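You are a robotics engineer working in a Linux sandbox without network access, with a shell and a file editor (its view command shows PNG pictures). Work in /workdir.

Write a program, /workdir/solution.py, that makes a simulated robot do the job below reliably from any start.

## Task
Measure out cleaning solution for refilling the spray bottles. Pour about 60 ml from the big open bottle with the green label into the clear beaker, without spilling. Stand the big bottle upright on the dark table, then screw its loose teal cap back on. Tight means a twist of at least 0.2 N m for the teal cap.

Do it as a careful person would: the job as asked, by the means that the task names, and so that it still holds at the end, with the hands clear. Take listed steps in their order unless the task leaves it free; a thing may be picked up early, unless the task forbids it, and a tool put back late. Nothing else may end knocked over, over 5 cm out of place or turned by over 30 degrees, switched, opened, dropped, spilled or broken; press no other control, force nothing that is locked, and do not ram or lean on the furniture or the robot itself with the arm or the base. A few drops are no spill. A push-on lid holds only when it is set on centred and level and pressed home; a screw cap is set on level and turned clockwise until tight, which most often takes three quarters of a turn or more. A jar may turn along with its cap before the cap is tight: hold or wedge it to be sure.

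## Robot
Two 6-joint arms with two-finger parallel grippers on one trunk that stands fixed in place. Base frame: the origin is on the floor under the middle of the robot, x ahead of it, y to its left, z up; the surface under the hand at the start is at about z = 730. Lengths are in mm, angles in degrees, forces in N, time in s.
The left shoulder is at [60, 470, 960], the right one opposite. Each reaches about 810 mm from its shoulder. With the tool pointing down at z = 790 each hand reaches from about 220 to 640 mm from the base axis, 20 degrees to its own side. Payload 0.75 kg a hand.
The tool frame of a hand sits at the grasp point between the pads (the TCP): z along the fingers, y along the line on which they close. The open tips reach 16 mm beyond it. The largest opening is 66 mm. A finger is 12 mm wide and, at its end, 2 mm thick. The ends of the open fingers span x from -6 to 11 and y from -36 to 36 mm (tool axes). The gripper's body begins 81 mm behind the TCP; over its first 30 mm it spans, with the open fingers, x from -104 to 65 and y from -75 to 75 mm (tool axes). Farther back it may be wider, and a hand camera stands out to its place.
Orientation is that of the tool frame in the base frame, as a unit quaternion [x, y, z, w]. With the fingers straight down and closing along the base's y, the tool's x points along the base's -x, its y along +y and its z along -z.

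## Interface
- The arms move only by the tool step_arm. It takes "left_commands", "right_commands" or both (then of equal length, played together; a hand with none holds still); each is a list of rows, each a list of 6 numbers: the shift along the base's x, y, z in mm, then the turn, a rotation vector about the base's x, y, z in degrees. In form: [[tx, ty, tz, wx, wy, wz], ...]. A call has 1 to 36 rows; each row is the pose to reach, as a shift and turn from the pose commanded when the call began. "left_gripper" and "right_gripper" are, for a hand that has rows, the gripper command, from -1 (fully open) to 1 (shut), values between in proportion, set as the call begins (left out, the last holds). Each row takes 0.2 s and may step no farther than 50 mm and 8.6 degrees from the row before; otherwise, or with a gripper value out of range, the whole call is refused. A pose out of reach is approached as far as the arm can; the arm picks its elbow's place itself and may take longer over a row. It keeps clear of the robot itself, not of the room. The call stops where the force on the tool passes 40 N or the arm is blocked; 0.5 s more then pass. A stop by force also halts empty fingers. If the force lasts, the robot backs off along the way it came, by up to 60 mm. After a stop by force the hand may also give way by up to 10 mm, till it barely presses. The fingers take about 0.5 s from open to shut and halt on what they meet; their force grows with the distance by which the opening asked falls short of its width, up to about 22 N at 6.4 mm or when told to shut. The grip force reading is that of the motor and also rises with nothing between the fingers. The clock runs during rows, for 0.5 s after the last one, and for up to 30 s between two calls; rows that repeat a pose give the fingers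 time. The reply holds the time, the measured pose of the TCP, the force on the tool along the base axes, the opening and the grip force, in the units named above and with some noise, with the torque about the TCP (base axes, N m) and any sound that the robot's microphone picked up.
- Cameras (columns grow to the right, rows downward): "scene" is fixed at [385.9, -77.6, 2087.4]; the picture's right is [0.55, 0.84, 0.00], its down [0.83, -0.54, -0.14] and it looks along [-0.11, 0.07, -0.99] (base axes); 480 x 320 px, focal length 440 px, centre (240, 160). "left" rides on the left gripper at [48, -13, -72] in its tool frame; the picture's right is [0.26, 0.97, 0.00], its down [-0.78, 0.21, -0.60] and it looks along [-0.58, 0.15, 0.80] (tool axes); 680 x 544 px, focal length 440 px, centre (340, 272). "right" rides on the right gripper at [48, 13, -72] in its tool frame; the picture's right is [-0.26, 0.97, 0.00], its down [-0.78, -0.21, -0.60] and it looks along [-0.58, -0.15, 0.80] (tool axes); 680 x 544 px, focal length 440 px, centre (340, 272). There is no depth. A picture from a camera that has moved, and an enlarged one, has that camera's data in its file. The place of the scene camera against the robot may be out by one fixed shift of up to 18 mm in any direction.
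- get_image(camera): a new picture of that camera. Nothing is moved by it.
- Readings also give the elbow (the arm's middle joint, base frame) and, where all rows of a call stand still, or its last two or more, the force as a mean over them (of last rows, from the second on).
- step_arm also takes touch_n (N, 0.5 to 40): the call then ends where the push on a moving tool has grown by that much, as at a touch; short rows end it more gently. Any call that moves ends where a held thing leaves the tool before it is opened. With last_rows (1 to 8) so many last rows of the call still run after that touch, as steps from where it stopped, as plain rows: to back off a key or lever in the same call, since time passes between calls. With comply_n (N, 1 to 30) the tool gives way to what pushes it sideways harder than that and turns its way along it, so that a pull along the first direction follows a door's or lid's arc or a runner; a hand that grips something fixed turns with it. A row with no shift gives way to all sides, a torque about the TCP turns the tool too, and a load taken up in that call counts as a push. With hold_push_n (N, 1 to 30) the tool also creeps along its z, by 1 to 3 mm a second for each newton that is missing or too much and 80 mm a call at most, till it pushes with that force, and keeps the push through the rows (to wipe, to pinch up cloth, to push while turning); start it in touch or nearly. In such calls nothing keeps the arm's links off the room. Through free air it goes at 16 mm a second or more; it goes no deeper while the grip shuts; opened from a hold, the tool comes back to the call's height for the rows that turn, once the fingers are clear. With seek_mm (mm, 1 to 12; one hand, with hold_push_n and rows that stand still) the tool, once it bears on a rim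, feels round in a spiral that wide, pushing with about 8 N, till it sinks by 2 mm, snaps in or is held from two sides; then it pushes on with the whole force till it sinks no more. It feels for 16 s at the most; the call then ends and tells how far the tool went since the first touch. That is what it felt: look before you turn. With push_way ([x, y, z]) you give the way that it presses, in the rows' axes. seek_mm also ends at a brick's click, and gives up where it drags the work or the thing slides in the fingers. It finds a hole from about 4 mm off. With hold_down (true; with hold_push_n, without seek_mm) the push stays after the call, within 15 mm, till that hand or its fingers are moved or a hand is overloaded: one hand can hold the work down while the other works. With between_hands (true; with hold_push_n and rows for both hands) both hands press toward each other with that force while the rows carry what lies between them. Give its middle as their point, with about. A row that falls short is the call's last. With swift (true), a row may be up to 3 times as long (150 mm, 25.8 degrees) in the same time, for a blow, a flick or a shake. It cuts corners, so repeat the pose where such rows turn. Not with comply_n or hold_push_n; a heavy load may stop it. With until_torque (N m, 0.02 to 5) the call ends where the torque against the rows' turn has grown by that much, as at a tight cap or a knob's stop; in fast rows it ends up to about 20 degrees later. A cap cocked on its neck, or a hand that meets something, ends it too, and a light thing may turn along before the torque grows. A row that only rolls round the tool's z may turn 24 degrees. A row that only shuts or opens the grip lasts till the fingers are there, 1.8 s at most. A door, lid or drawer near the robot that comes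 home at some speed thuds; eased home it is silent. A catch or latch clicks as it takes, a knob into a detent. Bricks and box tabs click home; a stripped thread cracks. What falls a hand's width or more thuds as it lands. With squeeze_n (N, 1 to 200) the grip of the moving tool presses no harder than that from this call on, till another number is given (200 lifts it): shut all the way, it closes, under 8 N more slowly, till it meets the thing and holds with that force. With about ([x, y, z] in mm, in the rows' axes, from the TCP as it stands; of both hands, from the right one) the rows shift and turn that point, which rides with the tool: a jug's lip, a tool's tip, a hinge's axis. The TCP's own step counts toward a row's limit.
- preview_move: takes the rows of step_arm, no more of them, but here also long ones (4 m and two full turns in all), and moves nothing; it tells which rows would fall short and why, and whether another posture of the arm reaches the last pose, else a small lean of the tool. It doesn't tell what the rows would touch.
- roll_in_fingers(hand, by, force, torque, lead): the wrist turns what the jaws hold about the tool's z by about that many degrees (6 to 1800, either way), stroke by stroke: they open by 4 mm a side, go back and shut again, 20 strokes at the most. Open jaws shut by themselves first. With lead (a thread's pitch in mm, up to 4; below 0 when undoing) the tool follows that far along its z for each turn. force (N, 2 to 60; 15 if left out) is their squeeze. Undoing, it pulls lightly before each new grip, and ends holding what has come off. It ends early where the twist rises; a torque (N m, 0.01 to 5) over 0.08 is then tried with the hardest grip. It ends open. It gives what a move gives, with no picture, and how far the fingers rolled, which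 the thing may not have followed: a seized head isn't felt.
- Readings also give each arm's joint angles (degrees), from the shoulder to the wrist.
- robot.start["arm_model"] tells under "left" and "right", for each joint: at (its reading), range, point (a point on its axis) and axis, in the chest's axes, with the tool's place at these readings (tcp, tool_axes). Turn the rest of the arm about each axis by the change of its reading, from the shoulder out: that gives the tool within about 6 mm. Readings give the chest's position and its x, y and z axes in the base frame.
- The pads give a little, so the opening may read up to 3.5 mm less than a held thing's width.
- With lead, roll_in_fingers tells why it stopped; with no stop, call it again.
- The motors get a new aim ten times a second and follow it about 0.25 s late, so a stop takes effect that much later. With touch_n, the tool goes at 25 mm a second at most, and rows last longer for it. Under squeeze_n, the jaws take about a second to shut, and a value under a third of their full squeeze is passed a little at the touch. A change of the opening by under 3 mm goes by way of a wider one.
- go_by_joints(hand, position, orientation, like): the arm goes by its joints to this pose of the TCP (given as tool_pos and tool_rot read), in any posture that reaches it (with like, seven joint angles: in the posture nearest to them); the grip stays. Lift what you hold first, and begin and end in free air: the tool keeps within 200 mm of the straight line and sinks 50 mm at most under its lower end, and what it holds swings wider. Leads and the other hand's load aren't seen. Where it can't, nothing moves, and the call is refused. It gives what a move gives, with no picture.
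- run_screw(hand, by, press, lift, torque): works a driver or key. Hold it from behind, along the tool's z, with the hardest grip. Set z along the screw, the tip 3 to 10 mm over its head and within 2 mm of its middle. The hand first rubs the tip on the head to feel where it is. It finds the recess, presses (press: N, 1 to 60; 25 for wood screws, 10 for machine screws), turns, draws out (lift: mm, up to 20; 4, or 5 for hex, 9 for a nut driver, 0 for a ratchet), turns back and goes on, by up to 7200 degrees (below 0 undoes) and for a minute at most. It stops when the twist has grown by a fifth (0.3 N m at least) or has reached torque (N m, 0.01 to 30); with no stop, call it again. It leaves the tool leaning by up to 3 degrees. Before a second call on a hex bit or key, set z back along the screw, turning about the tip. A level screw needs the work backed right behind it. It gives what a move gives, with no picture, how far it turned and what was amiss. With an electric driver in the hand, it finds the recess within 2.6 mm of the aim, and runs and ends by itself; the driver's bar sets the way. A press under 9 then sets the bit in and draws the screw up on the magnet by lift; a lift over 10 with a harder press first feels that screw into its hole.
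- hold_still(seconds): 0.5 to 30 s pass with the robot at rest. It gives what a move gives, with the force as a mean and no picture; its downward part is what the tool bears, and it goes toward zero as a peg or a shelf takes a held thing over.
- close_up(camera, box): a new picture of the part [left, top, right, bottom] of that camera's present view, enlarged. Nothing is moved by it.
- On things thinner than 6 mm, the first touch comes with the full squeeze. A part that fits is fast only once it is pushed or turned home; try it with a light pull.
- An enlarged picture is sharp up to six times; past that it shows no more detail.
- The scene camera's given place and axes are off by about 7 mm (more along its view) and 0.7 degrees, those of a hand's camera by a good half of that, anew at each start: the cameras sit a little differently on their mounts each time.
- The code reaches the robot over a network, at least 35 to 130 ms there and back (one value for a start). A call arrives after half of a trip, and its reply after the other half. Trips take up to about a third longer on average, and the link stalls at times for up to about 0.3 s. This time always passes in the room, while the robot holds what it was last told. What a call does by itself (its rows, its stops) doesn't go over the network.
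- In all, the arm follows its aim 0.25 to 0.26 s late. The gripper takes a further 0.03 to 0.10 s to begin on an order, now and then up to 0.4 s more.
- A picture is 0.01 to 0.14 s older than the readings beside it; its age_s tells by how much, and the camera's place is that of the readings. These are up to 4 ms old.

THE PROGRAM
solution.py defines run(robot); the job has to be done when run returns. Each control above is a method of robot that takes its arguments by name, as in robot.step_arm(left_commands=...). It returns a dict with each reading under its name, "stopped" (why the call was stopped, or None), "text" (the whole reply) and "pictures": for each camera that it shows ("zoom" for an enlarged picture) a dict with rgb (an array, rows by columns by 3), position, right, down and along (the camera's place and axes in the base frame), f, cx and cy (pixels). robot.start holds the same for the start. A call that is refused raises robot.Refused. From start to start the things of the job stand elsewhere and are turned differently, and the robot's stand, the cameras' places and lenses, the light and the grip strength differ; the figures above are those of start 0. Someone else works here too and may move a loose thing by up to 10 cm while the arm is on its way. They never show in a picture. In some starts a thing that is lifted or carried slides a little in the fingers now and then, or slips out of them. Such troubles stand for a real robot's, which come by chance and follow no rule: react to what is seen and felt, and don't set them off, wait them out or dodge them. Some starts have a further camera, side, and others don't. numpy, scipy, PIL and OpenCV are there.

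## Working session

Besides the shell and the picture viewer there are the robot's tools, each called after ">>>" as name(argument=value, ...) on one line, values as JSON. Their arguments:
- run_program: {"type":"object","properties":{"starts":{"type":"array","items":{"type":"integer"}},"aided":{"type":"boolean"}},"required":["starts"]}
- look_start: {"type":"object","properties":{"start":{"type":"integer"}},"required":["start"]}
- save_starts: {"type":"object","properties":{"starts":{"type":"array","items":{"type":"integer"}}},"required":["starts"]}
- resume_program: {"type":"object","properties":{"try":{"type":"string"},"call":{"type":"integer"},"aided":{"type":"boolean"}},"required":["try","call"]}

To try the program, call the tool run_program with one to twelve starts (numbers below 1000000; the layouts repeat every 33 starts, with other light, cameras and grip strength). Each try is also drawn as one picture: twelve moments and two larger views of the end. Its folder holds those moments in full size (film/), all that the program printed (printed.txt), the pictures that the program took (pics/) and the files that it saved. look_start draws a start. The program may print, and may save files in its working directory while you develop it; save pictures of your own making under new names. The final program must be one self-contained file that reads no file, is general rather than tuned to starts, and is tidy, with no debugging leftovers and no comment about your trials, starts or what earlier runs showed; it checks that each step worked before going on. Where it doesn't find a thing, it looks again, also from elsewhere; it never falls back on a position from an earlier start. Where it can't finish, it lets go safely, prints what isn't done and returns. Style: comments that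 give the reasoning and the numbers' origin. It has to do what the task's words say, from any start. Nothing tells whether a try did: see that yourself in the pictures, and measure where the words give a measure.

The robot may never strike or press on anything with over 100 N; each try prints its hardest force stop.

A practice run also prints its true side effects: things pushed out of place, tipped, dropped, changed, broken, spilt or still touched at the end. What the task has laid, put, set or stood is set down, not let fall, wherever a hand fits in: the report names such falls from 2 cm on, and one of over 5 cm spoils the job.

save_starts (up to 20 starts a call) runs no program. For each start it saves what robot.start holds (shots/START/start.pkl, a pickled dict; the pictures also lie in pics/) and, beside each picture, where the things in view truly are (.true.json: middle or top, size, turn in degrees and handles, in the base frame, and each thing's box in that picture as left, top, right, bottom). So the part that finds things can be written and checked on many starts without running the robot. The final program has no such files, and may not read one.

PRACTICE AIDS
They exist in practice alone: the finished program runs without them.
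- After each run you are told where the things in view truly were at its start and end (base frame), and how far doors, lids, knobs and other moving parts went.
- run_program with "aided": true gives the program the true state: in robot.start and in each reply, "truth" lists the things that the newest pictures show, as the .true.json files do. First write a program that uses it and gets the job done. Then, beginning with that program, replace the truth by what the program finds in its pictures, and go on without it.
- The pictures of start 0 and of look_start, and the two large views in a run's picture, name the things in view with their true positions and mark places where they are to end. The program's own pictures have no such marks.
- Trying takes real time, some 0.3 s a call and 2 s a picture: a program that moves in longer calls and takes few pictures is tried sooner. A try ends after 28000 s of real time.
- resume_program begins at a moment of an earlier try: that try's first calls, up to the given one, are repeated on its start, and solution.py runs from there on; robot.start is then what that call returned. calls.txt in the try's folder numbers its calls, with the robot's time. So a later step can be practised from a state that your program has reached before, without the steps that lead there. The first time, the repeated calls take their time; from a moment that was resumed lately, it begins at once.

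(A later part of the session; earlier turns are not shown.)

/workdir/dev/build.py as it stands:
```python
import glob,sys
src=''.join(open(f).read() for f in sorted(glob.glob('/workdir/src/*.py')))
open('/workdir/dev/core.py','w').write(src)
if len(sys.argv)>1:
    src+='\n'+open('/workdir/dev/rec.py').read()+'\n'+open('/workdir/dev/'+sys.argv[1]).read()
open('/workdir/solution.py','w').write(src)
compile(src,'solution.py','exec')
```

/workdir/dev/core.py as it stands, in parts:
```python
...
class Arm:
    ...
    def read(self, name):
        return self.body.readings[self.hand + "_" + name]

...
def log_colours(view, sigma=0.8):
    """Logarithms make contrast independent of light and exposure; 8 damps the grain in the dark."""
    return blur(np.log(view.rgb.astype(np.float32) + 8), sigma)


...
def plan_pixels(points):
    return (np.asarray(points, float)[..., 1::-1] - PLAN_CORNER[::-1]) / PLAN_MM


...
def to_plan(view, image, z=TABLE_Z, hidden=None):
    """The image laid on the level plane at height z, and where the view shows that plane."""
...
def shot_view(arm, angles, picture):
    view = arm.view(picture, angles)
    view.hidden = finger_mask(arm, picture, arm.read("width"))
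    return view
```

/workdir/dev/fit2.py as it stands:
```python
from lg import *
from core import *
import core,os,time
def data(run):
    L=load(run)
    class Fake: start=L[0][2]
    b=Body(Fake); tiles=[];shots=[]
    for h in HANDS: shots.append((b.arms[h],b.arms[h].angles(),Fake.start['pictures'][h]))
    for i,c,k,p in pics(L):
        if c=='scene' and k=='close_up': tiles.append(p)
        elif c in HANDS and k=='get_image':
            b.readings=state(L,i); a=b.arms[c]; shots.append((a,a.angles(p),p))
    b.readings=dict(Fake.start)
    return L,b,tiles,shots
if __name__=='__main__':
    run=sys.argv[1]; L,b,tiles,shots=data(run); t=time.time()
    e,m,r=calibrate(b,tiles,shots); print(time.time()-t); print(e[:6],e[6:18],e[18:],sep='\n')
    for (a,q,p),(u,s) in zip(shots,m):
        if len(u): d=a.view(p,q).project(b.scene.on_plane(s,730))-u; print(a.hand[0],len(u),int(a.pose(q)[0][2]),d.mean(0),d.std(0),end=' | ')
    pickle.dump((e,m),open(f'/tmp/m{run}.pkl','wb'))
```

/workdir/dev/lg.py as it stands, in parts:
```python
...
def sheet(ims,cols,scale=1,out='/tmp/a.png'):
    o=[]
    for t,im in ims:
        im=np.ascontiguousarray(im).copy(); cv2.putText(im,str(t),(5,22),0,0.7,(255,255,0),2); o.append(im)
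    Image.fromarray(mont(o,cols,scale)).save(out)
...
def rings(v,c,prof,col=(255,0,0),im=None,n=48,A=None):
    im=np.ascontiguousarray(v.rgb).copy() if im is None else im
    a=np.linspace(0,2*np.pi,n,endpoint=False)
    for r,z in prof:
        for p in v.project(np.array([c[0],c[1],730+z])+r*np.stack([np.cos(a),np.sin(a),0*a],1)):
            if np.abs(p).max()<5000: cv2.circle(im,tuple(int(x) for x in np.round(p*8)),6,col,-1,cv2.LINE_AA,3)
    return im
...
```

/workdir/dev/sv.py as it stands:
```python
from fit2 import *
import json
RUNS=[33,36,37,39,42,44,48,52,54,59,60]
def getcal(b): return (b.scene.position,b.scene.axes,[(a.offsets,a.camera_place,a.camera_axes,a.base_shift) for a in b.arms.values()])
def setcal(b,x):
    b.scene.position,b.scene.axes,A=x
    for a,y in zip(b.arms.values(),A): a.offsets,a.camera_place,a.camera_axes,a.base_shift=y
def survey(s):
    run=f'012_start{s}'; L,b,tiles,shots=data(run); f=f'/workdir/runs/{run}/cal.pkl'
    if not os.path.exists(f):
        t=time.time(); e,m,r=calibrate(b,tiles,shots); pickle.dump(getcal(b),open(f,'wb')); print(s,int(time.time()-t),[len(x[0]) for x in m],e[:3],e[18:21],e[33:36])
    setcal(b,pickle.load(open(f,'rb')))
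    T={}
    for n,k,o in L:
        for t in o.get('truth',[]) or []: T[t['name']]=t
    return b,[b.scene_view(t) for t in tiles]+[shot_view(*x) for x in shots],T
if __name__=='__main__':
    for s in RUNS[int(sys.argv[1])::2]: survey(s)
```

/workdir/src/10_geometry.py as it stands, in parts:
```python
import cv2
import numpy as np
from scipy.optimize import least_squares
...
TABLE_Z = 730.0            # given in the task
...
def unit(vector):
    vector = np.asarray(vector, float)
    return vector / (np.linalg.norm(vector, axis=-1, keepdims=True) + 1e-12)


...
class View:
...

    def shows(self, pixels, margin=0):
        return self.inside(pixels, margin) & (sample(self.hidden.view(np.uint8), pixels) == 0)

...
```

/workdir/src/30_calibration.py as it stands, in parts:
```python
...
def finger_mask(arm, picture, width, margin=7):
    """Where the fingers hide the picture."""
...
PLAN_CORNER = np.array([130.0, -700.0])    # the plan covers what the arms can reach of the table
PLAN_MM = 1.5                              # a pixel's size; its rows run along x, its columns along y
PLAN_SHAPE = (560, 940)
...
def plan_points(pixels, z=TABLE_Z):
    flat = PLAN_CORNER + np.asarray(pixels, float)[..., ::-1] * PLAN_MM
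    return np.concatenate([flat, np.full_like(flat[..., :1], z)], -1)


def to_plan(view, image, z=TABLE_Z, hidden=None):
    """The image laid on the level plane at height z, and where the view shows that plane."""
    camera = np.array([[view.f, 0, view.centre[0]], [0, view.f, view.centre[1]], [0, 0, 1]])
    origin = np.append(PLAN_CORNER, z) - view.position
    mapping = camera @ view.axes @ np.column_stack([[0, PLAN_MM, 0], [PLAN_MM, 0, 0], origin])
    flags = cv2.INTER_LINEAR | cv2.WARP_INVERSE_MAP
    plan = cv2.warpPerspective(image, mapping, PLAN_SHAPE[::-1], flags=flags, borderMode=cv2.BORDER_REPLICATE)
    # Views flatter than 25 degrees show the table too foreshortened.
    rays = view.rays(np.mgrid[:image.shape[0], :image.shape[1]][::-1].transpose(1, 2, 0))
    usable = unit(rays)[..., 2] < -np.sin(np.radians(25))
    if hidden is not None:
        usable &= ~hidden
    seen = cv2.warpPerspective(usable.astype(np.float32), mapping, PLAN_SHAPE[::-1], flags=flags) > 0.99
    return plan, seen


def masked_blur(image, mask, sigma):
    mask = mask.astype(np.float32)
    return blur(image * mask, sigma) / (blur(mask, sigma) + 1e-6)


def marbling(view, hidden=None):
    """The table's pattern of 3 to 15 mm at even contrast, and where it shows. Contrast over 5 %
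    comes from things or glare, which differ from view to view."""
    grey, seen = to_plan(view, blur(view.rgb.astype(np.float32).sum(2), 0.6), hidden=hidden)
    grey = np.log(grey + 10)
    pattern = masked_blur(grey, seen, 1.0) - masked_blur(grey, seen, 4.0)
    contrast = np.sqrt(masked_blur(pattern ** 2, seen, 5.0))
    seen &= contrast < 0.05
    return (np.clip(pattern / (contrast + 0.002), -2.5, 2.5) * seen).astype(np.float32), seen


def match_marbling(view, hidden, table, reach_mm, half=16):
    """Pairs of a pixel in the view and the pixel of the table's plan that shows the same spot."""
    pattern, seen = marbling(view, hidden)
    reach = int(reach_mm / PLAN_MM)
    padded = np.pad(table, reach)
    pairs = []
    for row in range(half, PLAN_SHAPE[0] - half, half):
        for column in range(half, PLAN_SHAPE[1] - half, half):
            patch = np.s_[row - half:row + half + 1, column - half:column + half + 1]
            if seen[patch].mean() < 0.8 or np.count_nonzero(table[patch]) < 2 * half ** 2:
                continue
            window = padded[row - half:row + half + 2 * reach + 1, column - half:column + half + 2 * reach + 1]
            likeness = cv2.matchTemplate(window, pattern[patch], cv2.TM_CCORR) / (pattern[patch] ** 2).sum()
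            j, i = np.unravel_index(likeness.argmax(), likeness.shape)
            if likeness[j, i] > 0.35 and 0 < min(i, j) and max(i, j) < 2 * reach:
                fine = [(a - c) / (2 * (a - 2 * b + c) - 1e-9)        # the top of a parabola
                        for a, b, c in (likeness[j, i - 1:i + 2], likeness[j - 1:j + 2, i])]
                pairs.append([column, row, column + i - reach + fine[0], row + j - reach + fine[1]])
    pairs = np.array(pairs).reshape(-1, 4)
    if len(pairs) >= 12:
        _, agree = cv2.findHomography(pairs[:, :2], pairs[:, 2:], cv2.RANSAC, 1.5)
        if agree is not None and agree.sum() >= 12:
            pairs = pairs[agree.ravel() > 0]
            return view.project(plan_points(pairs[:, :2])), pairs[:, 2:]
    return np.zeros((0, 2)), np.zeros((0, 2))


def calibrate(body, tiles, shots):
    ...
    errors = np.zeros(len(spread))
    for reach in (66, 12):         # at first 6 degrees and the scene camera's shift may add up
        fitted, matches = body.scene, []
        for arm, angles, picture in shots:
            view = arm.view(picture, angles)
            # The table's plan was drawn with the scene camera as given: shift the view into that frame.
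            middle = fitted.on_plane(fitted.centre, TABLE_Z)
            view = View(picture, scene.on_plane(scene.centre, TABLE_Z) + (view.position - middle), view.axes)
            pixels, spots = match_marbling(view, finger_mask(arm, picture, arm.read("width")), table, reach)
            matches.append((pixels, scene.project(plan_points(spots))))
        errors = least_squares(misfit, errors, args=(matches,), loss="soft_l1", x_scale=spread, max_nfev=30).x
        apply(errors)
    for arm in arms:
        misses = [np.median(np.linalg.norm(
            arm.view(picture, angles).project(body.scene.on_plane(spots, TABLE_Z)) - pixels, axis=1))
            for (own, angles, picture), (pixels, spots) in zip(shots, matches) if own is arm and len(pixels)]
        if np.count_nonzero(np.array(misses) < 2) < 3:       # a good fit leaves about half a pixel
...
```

```bash
cd /workdir; cat > /tmp/t.py <<'E'
import sys; sys.path.insert(0,'/workdir/dev')
from sv import *
for s in RUNS:
    b,V,T=survey(s); o=f'{s} '
    for v in (V[4],V[9],V[14],V[22]):
        l=log_colours(v); p,seen=to_plan(v,l,730,v.hidden); seen[:70]=0; seen[400:]=0; seen[:,:230]=0; seen[:,760:]=0
        if seen.sum()<500: continue
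        m=np.median(p[seen],0); d=p[seen]-m
        o+=f"| {np.exp(m.mean()):.0f} rg{m[0]-m[1]:.2f} gb{m[1]-m[2]:.2f} br{np.percentile(d.mean(1),[3,90])}"
    print(o)
b,V,T=survey(48); b2,V2,T=survey(39)
sheet([(i,V[i].rgb) for i in (9,10,11,12,13,14,15,16)]+[(i,V2[i].rgb) for i in (19,20,21,22,23,24,25,26)],4,0.55)
E
python3 /tmp/t.py
```

```text
33 | 75 rg0.18 gb0.27 br[-0.51  0.35]| 80 rg0.20 gb0.28 br[-0.24  0.33]| 76 rg0.20 gb0.28 br[-0.55  0.22]| 68 rg0.16 gb0.25 br[-0.31  0.32]
36 | 76 rg0.10 gb0.23 br[-0.27  0.39]| 58 rg0.17 gb0.27 br[-0.29  0.57]| 54 rg0.18 gb0.28 br[-0.55  0.6 ]| 57 rg0.11 gb0.21 br[-0.49  0.52]
37 | 63 rg0.15 gb0.25 br[-0.35  0.77]| 81 rg0.16 gb0.25 br[-0.36  0.41]| 74 rg0.16 gb0.26 br[-0.55  0.38]| 67 rg0.18 gb0.28 br[-0.3   0.32]
39 | 87 rg0.10 gb0.22 br[-0.34  0.46]| 65 rg0.19 gb0.27 br[-0.31  0.53]| 62 rg0.19 gb0.28 br[-0.59  0.21]| 77 rg0.15 gb0.26 br[-0.32  0.27]
42 | 75 rg0.16 gb0.28 br[-0.26  0.2 ]| 69 rg0.07 gb0.19 br[-0.25  0.41]| 65 rg0.06 gb0.20 br[-0.53  0.51]| 69 rg0.15 gb0.25 br[-0.46  0.43]
44 | 65 rg0.18 gb0.30 br[-0.22  0.17]| 67 rg0.16 gb0.31 br[-0.3   0.42]| 61 rg0.16 gb0.31 br[-0.56  0.52]| 74 rg0.14 gb0.26 br[-0.34  0.45]
48 | 71 rg0.11 gb0.21 br[-0.86  0.59]| 52 rg0.19 gb0.29 br[-0.47  0.23]| 79 rg0.18 gb0.27 br[-0.58  0.87]| 49 rg0.18 gb0.27 br[-0.72  0.9 ]
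52 | 55 rg0.16 gb0.29 br[-0.39  0.21]| 66 rg0.17 gb0.29 br[-0.28  0.38]| 66 rg0.17 gb0.28 br[-0.57  0.57]| 76 rg0.15 gb0.26 br[-0.27  0.31]
54 | 73 rg0.18 gb0.29 br[-0.35  0.48]| 67 rg0.16 gb0.27 br[-0.44  0.48]| 65 rg0.16 gb0.28 br[-0.55  0.58]| 78 rg0.15 gb0.27 br[-0.26  0.29]
59 | 69 rg0.15 gb0.26 br[-0.29  0.36]| 67 rg0.27 gb0.32 br[-0.32  0.48]| 66 rg0.28 gb0.34 br[-0.5   0.23]| 67 rg0.17 gb0.28 br[-0.32  0.44]
60 | 97 rg0.14 gb0.26 br[-0.24  0.25]| 67 rg0.13 gb0.24 br[-0.23  0.44]| 62 rg0.12 gb0.25 br[-0.55  0.58]| 65 rg0.18 gb0.28 br[-0.39  0.46]
```

View /tmp/a.png

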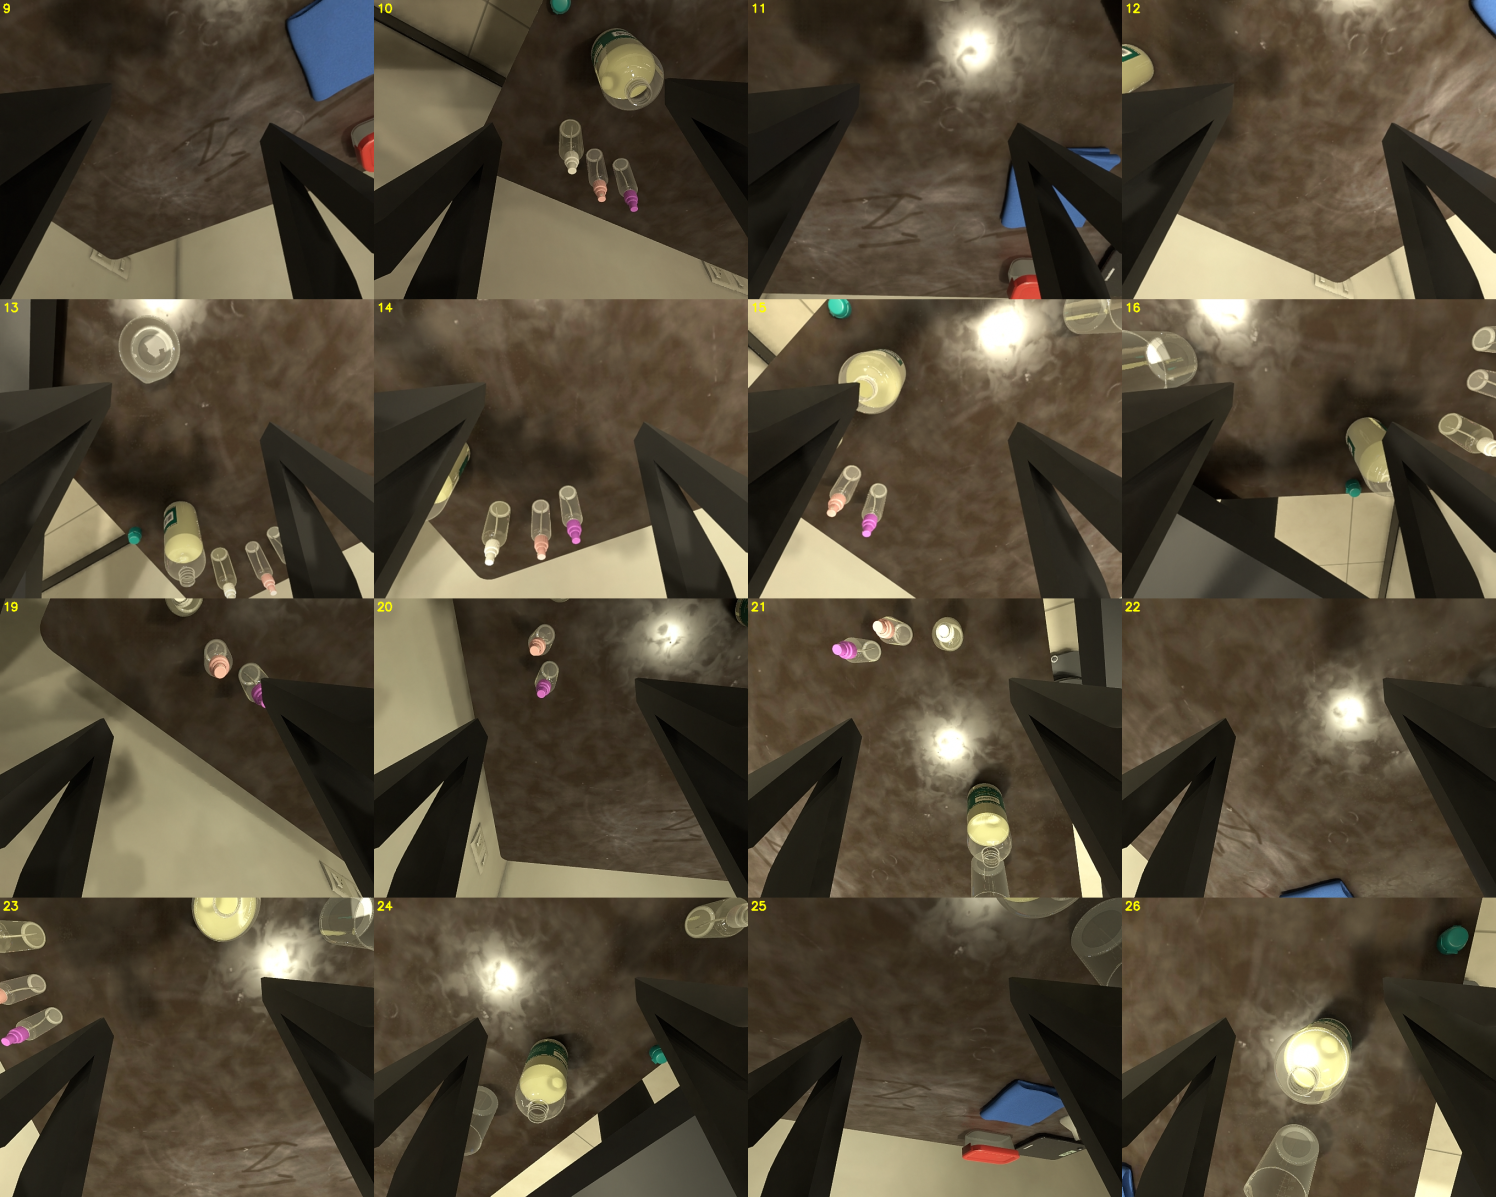

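```bash
cd /workdir; cat > src/50_finding.py <<'E'
# ---------------------------------------------------------------- finding the things

PLAN_GRID = plan_points(np.mgrid[:PLAN_SHAPE[0], :PLAN_SHAPE[1]][::-1].transpose(1, 2, 0))
IN_REACH = (PLAN_GRID[..., 0] > PLATE_X) & (np.hypot(PLAN_GRID[..., 0], PLAN_GRID[..., 1]) < 800)


def teal(colours):
    """The cap has 1.5 to 4 times as much green as red, the table 0.85 times."""
    return (colours[..., 1] - colours[..., 0] > 0.2) & (colours[..., 2] - colours[..., 0] > 0.1)


def greenness(colours):
    """0.1 on the table and on clear or white things, 0.4 on the solution, more on the label. A warm
    or cold cast leaves it alone."""
    return 2 * colours[..., 1] - colours[..., 0] - colours[..., 2]


class Survey:
    """What a set of views shows. Glare, shadows and what stands in front differ from view to view,
    so a thing is where all views, laid on the plane at its height, agree."""

    def __init__(self, views):
        self.views, self.colours, self.tables = [], [], []
        for view in views:
            colours = log_colours(view)
            plan, seen = to_plan(view, colours)
            # The table is brown, dark, and most of what is in reach.
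            brown = plan[seen & IN_REACH & (plan[..., 0] > plan[..., 2] + 0.2) & (plan[..., 1] < np.log(150))]
            if len(brown) > 2000:
                self.views.append(view)
                self.colours.append(colours)
                self.tables.append(np.median(brown, 0))

    def vote(self, masks, height):
        """For each spot at this height: in how many views the mask is set, and how many show it."""
        votes, count = np.zeros(PLAN_SHAPE, np.float32), np.zeros(PLAN_SHAPE, np.float32)
        for view, mask in zip(self.views, masks):
            plan, seen = to_plan(view, mask.astype(np.float32), TABLE_Z + height)
            votes += plan * seen
            count += seen
        return votes, count

    def blob(self, masks, height, radius, allowed):
        """The place that the masks fill to this radius but not beyond twice that, and a score to 1."""
        votes, count = self.vote(masks, height)
        share = votes / np.maximum(count, 1.5)
        inner, outer = (disc_mean(share, reach) for reach in (radius, 2.5 * radius))
        return peak(inner - disc_mean(share * (share > 0.7), 2.5 * radius) + 0 * outer, allowed)

    def bottle(self, allowed):
        masks = [greenness(colours - table) > 0.17 for colours, table in zip(self.colours, self.tables)]
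        return self.blob(masks, 45, 28, allowed)

    def cap(self, allowed):
        return self.blob([teal(colours) for colours in self.colours], 12, 11, allowed)

    def beaker(self, allowed):
        """Clear as it is, it shows as two rings: its rim and its foot."""
        score = 0
        for radius, height in (BEAKER.rings[0], BEAKER.rings[-1]):
            field, count = np.zeros(PLAN_SHAPE, np.complex64), np.zeros(PLAN_SHAPE, np.float32)
            for view, colours in zip(self.views, self.colours):
                plan, seen = to_plan(view, colours.mean(2), TABLE_Z + height)
                slope = cv2.Sobel(plan, -1, 1, 0) + 1j * cv2.Sobel(plan, -1, 0, 1)
                # Squaring makes dark-to-light and light-to-dark edges alike; the marbling stays under 0.3.
                field += seen * slope ** 2 / (np.abs(slope) ** 2 + 0.3 ** 2)
                count += seen
            field /= np.maximum(count, 2)
            rows, columns = np.mgrid[-28:29, -28:29]
            ring = np.exp(-(np.hypot(rows, columns) - radius / PLAN_MM) ** 2 / 2)
            ring = ring * np.exp(2j * np.arctan2(rows, columns)) / ring.sum()
            score = score + np.sqrt(np.maximum(
                cv2.filter2D(field.real, -1, ring.real) + cv2.filter2D(field.imag, -1, ring.imag), 0)) / 2
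        return peak(score ** 2, allowed)

    def ground(self):
        """Where the table is, and how high things stand on it (at most: only outlines are known)."""
        masks = []
        for colours, table in zip(self.colours, self.tables):
            change = colours - table
            light = change.mean(2)
            other = (light > 0.35) | (np.abs(change - light[..., None]).max(2) > 0.13)
            masks.append(cv2.morphologyEx(other.astype(np.uint8), cv2.MORPH_CLOSE, np.ones((7, 7), np.uint8)))
        votes, count = self.vote(masks, 0)
        bare = ((votes < 0.4 * count) & (count >= 2) & (PLAN_GRID[..., 0] > PLATE_X)).astype(np.uint8)
        bare = cv2.morphologyEx(bare, cv2.MORPH_OPEN, np.ones((21, 21), np.uint8))
        _, labels, sizes, _ = cv2.connectedComponentsWithStats(bare)
        table = np.zeros(PLAN_SHAPE, np.uint8)
        if len(sizes) > 1:
            largest = (labels == 1 + sizes[1:, cv2.CC_STAT_AREA].argmax()).astype(np.uint8)
            cv2.fillConvexPoly(table, cv2.convexHull(cv2.findNonZero(largest)), 1)
        heights, standing = np.zeros(PLAN_SHAPE, np.float32), table > 0
        for height in range(10, 150, 20):
            votes, count = self.vote(masks, height)
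            full = ((votes > 0.85 * count) & (count >= 2) & standing).astype(np.uint8)
            full = cv2.morphologyEx(full, cv2.MORPH_OPEN, np.ones((4, 4), np.uint8))
            heights[full > 0] = height + 20
            standing = cv2.dilate(full, np.ones((9, 9), np.uint8)) > 0
        return table > 0, heights


def disc_mean(plan, radius):
    disc = cv2.getStructuringElement(cv2.MORPH_ELLIPSE, (2 * int(radius / PLAN_MM) + 1,) * 2).astype(np.float32)
    return cv2.filter2D(plan, -1, disc / disc.sum())


def peak(score, allowed):
    score = np.where(allowed, score, -1)
    row, column = np.unravel_index(score.argmax(), score.shape)
    return plan_points([column, row]), float(score[row, column])


def near(place, radius):
    return np.linalg.norm(PLAN_GRID[..., :2] - place[:2], axis=-1) < radius
E
cat > src/15_things.py <<'E'
# ---------------------------------------------------------------- the things of the job

PLATE_X, PLATE_TOP = 185.0, 860.0          # the front edge of the plate that carries the arms (measured)


class Shape:
    """A round thing: (radius, height) from its foot up, as measured in close-ups."""

    def __init__(self, name, profile, rings):
        self.name, self.profile, self.rings = name, np.array(profile, float), rings
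        self.radius, self.height = self.profile.max(0)


BOTTLE = Shape("bottle", [(32, 3), (32, 116), (31, 122), (29, 127), (25, 132), (20, 136), (15, 138), (11.5, 139), (10.7, 155.5)], [])
BEAKER = Shape("beaker", [(33.5, 1), (35, 95)], [(33.5, 1), (35, 95)])
CAP = Shape("cap", [(13, 0), (13, 15), (10, 24)], [])
E
python3 - <<'E'
f='/workdir/src/30_calibration.py'; s=open(f).read()
a=s.index('def to_plan'); b=s.index('def masked_blur')
s=s[:a]+'''def to_plan(view, image, z=TABLE_Z):
    """The image laid on the level plane at height z, and where the view shows that plane."""
    camera = np.array([[view.f, 0, view.centre[0]], [0, view.f, view.centre[1]], [0, 0, 1]])
    origin = np.append(PLAN_CORNER, z) - view.position
    mapping = camera @ view.axes @ np.column_stack([[0, PLAN_MM, 0], [PLAN_MM, 0, 0], origin])
    flags = cv2.INTER_LINEAR | cv2.WARP_INVERSE_MAP
    plan = cv2.warpPerspective(image, mapping, PLAN_SHAPE[::-1], flags=flags, borderMode=cv2.BORDER_REPLICATE)
    usable = (view.steep & ~view.hidden).astype(np.float32)
    return plan, cv2.warpPerspective(usable, mapping, PLAN_SHAPE[::-1], flags=flags) > 0.99


'''+s[b:]
s=s.replace('def marbling(view, hidden=None)','def marbling(view)').replace(', 0.6), hidden=hidden)',', 0.6))').replace('def match_marbling(view, hidden, table','def match_marbling(view, table').replace('marbling(view, hidden)','marbling(view)')
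s=s.replace('''            pixels, spots = match_marbling(view, finger_mask(arm, picture, arm.read("width")), table, reach)''','''            view.hidden = finger_mask(arm, picture, arm.read("width"))
            pixels, spots = match_marbling(view, table, reach)''')
open(f,'w').write(s)
f='/workdir/src/10_geometry.py'; s=open(f).read()
s=s.replace('import cv2\n','from functools import cached_property\n\nimport cv2\n')
s=s.replace('''    def shows(self''','''    @cached_property
    def steep(self):
        """Where the view looks down by over 25 degrees; flatter rays show the table too foreshortened."""
        rays = self.rays(np.mgrid[:self.rgb.shape[0], :self.rgb.shape[1]][::-1].transpose(1, 2, 0))
        return unit(rays)[..., 2] < -np.sin(np.radians(25))

    def shows(self''')
open(f,'w').write(s)
E
python3 dev/build.py; cat > /tmp/t.py <<'E'
import sys; sys.path.insert(0,'/workdir/dev')
from sv import *
ims=[]
for s in RUNS:
    b,V,T=survey(s); t=time.time(); S=Survey(V); tab,H=S.ground(); al=tab&IN_REACH; o=f'{s} n{len(S.views)} '
    B=None
    for n,f in(('solution bottle',S.bottle),('lab beaker',S.beaker),('flip lid of the solution bottle',S.cap)):
        a=al if B is None else al&~near(B,40)
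        p,sc=f(a); p2,sc2=f(a&~near(p,45)); B=p if B is None else B
        o+=f"| {(p-T[n]['centre'])[:2].round(0)} {sc:.2f} ({sc2:.2f}) "
    print(o,'%.1f'%(time.time()-t))
    im=cv2.applyColorMap(np.uint8(H*1.6),cv2.COLORMAP_JET)[...,::-1].copy(); im[~tab]=80; ims.append((s,im))
sheet(ims,4,0.4)
E
python3 /tmp/t.py
```

```text
33 n25 | [-2. -8.] 0.71 (0.55) | [ 3. -2.] 0.61 (0.16) | [-1. -2.] 0.77 (0.50)  11.7
36 n26 | [8. 0.] 0.74 (0.56) | [ 4. -1.] 0.65 (0.13) | [2. 1.] 0.73 (0.53)  12.9
37 n26 | [-1. -2.] 0.74 (0.55) | [-1.  6.] 0.62 (0.15) | [2. 4.] 0.64 (0.50)  14.8
39 n23 | [-2. -9.] 0.70 (0.64) | [-2. -2.] 0.60 (0.15) | [-1. -2.] 0.75 (0.67)  13.7
42 n26 | [ 4. -4.] 0.73 (0.55) | [ 0. -2.] 0.63 (0.16) | [ 2. -3.] 0.74 (0.65)  14.7
44 n26 | [3. 5.] 0.76 (0.52) | [-4.  5.] 0.61 (0.16) | [-0.  3.] 0.75 (0.50)  16.0
48 n24 | [ 9. -6.] 0.69 (0.35) | [4. 0.] 0.59 (0.19) | [ 5. -2.] 0.72 (0.44)  13.3
52 n25 | [4. 4.] 0.71 (0.56) | [-2.  0.] 0.60 (0.19) | [202. 678.] 0.68 (0.68)  12.5
54 n24 | [ 2. -6.] 0.72 (0.58) | [ 0. -1.] 0.64 (0.15) | [ 3. -0.] 0.76 (0.63)  11.3
59 n25 | [ 8. -5.] 0.66 (0.59) | [ 6. -0.] 0.60 (0.15) | [4. 2.] 0.77 (0.57)  9.8
60 n26 | [-1. -2.] 0.74 (0.58) | [2. 4.] 0.61 (0.12) | [-2.  1.] 0.68 (0.65)  11.9
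```

View /tmp/a.png

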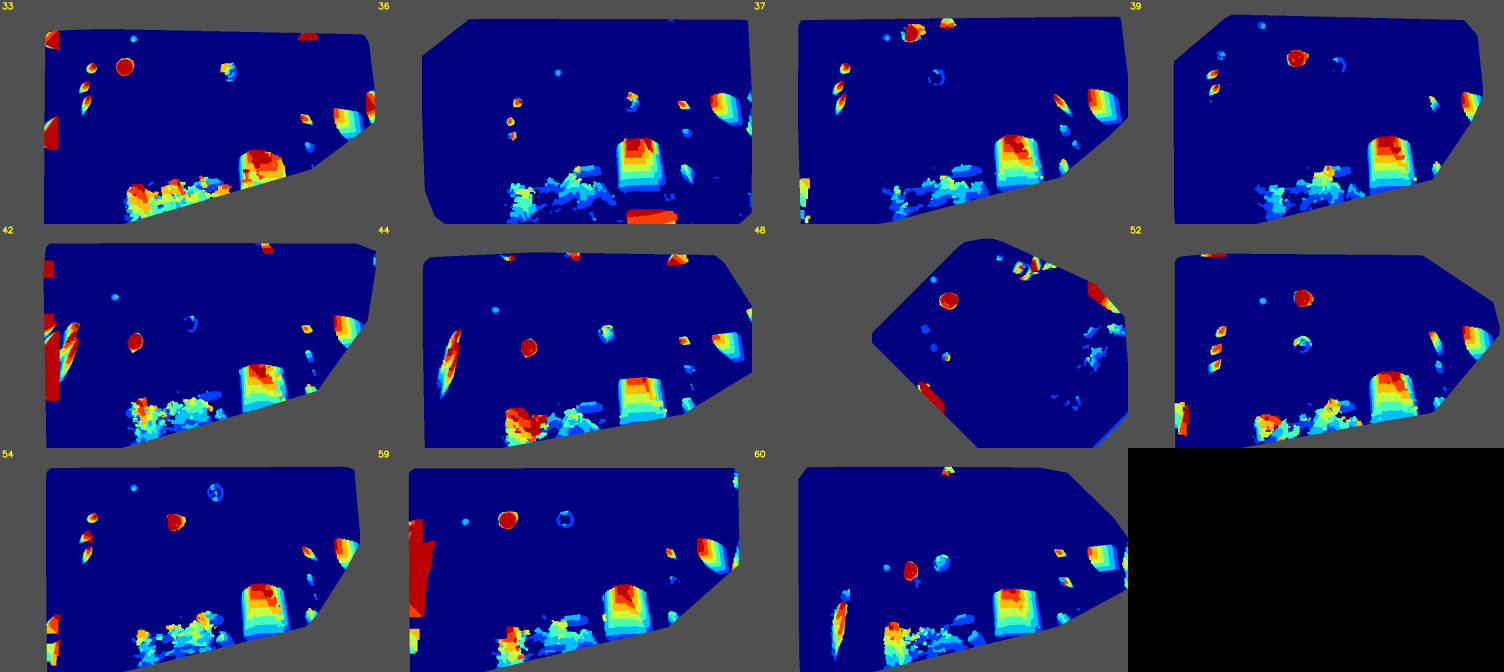

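```bash
cd /workdir; python3 - <<'E'
f='/workdir/src/50_finding.py'; s=open(f).read()
a=s.index('    def blob('); b=s.index('    def beaker(')
s=s[:a]+'''    def share(self, masks, height):
        """The share of the views in which the mask is set; one view alone can't make it more than half."""
        votes, count = self.vote(masks, height)
        return votes / np.maximum(count, 2)

    def blob(self, masks, heights, radius, allowed):
        """The place that the masks fill out to this radius and not far beyond, with a score up to 1."""
        share = np.min([self.share(masks, height) for height in heights], 0)
        full = (share > 0.7).astype(np.float32)
        beyond = (2.5 ** 2 * disc_mean(full, 2.5 * radius) - 1.7 ** 2 * disc_mean(full, 1.7 * radius)) / (2.5 ** 2 - 1.7 ** 2)
        return peak(disc_mean(share, radius) - 3 * beyond, allowed)

    def bottle(self, allowed):
        masks = [greenness(colours - table) > 0.17 for colours, table in zip(self.colours, self.tables)]
        return self.blob(masks, (15, 65), 29, allowed)

    def cap(self, allowed):
        return self.blob([teal(colours) for colours in self.colours], (4, 14), 11, allowed)

'''+s[b:]
a=s.index('        heights, standing ='); b=s.index('def disc_mean')
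s=s[:a]+'''        table = cv2.erode(table, np.ones((11, 11), np.uint8)) > 0
        standing = np.minimum(self.share(masks, 10), self.share(masks, 35)) > 0.7
        standing = cv2.morphologyEx((standing & table).astype(np.uint8), cv2.MORPH_OPEN, np.ones((7, 7), np.uint8))
        return table, standing > 0


'''+s[b:]
s=s.replace('''    return (colours[..., 1] - colours[..., 0] > 0.2) & (colours[..., 2] - colours[..., 0] > 0.1)''','''    red, green, blue = np.moveaxis(colours, -1, 0)
    return (green > red + 0.2) & (blue > red + 0.1) & (blue < green + 0.1)''')
s=s.replace("(np.hypot(PLAN_GRID[..., 0], PLAN_GRID[..., 1]) < 800)","(np.hypot(PLAN_GRID[..., 0], PLAN_GRID[..., 1]) < 790) & (abs(PLAN_GRID[..., 1]) < 530)")
open(f,'w').write(s)
E
python3 dev/build.py; cat > /tmp/t.py <<'E'
import sys; sys.path.insert(0,'/workdir/dev')
from sv import *
ims=[]
for s in RUNS:
    b,V,T=survey(s); t=time.time(); S=Survey(V); tab,H=S.ground(); al=tab&IN_REACH; o=f'{s} '
    B=None
    for n,f in(('solution bottle',S.bottle),('flip lid of the solution bottle',S.cap)):
        a=al if B is None else al&~near(B,40)
        p,sc=f(a); p2,sc2=f(a&~near(p,45)); B=p if B is None else B
        o+=f"| {(p-T[n]['centre'])[:2].round(0)} {sc:.2f} ({sc2:.2f} {p2[:2].round(0)}) "
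    print(o)
    im=np.zeros(PLAN_SHAPE+(3,),np.uint8); im[~tab]=80; im[H]=255
    for n,t in T.items():
        if 'spray head' in n: cv2.circle(im,tuple(np.int32(plan_pixels(t['centre']))),13,(255,0,0),2)
    ims.append((s,im))
sheet(ims,4,0.4)
E
python3 /tmp/t.py
```

```text
33 | [ 0. -3.] 0.81 (0.23 [577. 444.]) | [-2. -0.] 1.02 (0.04 [ 403. -270.]) 
36 | [ 4. -2.] 0.77 (0.19 [523. 450.]) | [0. 1.] 0.99 (0.10 [618. 142.]) 
37 | [0. 0.] 0.86 (0.18 [522. 456.]) | [2. 2.] 0.82 (0.13 [580. 492.]) 
39 | [ 2. -6.] 0.91 (0.13 [524. 454.]) | [-1. -2.] 1.02 (0.02 [ 367. -112.]) 
42 | [ 6. -2.] 0.99 (0.24 [524. 449.]) | [ 2. -3.] 0.98 (0.13 [ 554. -235.]) 
44 | [2. 4.] 0.96 (0.21 [570. 460.]) | [-0.  3.] 0.99 (0.09 [ 630. -151.]) 
48 | [ 6. -4.] 0.87 (0.09 [330. -24.]) | [ 5. -1.] 0.95 (0.07 [390.  62.]) 
52 | [2. 0.] 0.92 (0.17 [571. 454.]) | [-1.  1.] 0.84 (0.01 [428. -88.]) 
54 | [2. 0.] 0.96 (0.23 [524. 450.]) | [ 2. -0.] 1.00 (0.04 [380. -84.]) 
59 | [ 6. -4.] 0.75 (0.37 [524. 528.]) | [6. 2.] 1.02 (0.01 [ 367. -192.]) 
60 | [-1.  2.] 0.98 (0.21 [522. 455.]) | [-2.  1.] 0.91 (0.11 [ 595. -152.]) 
```

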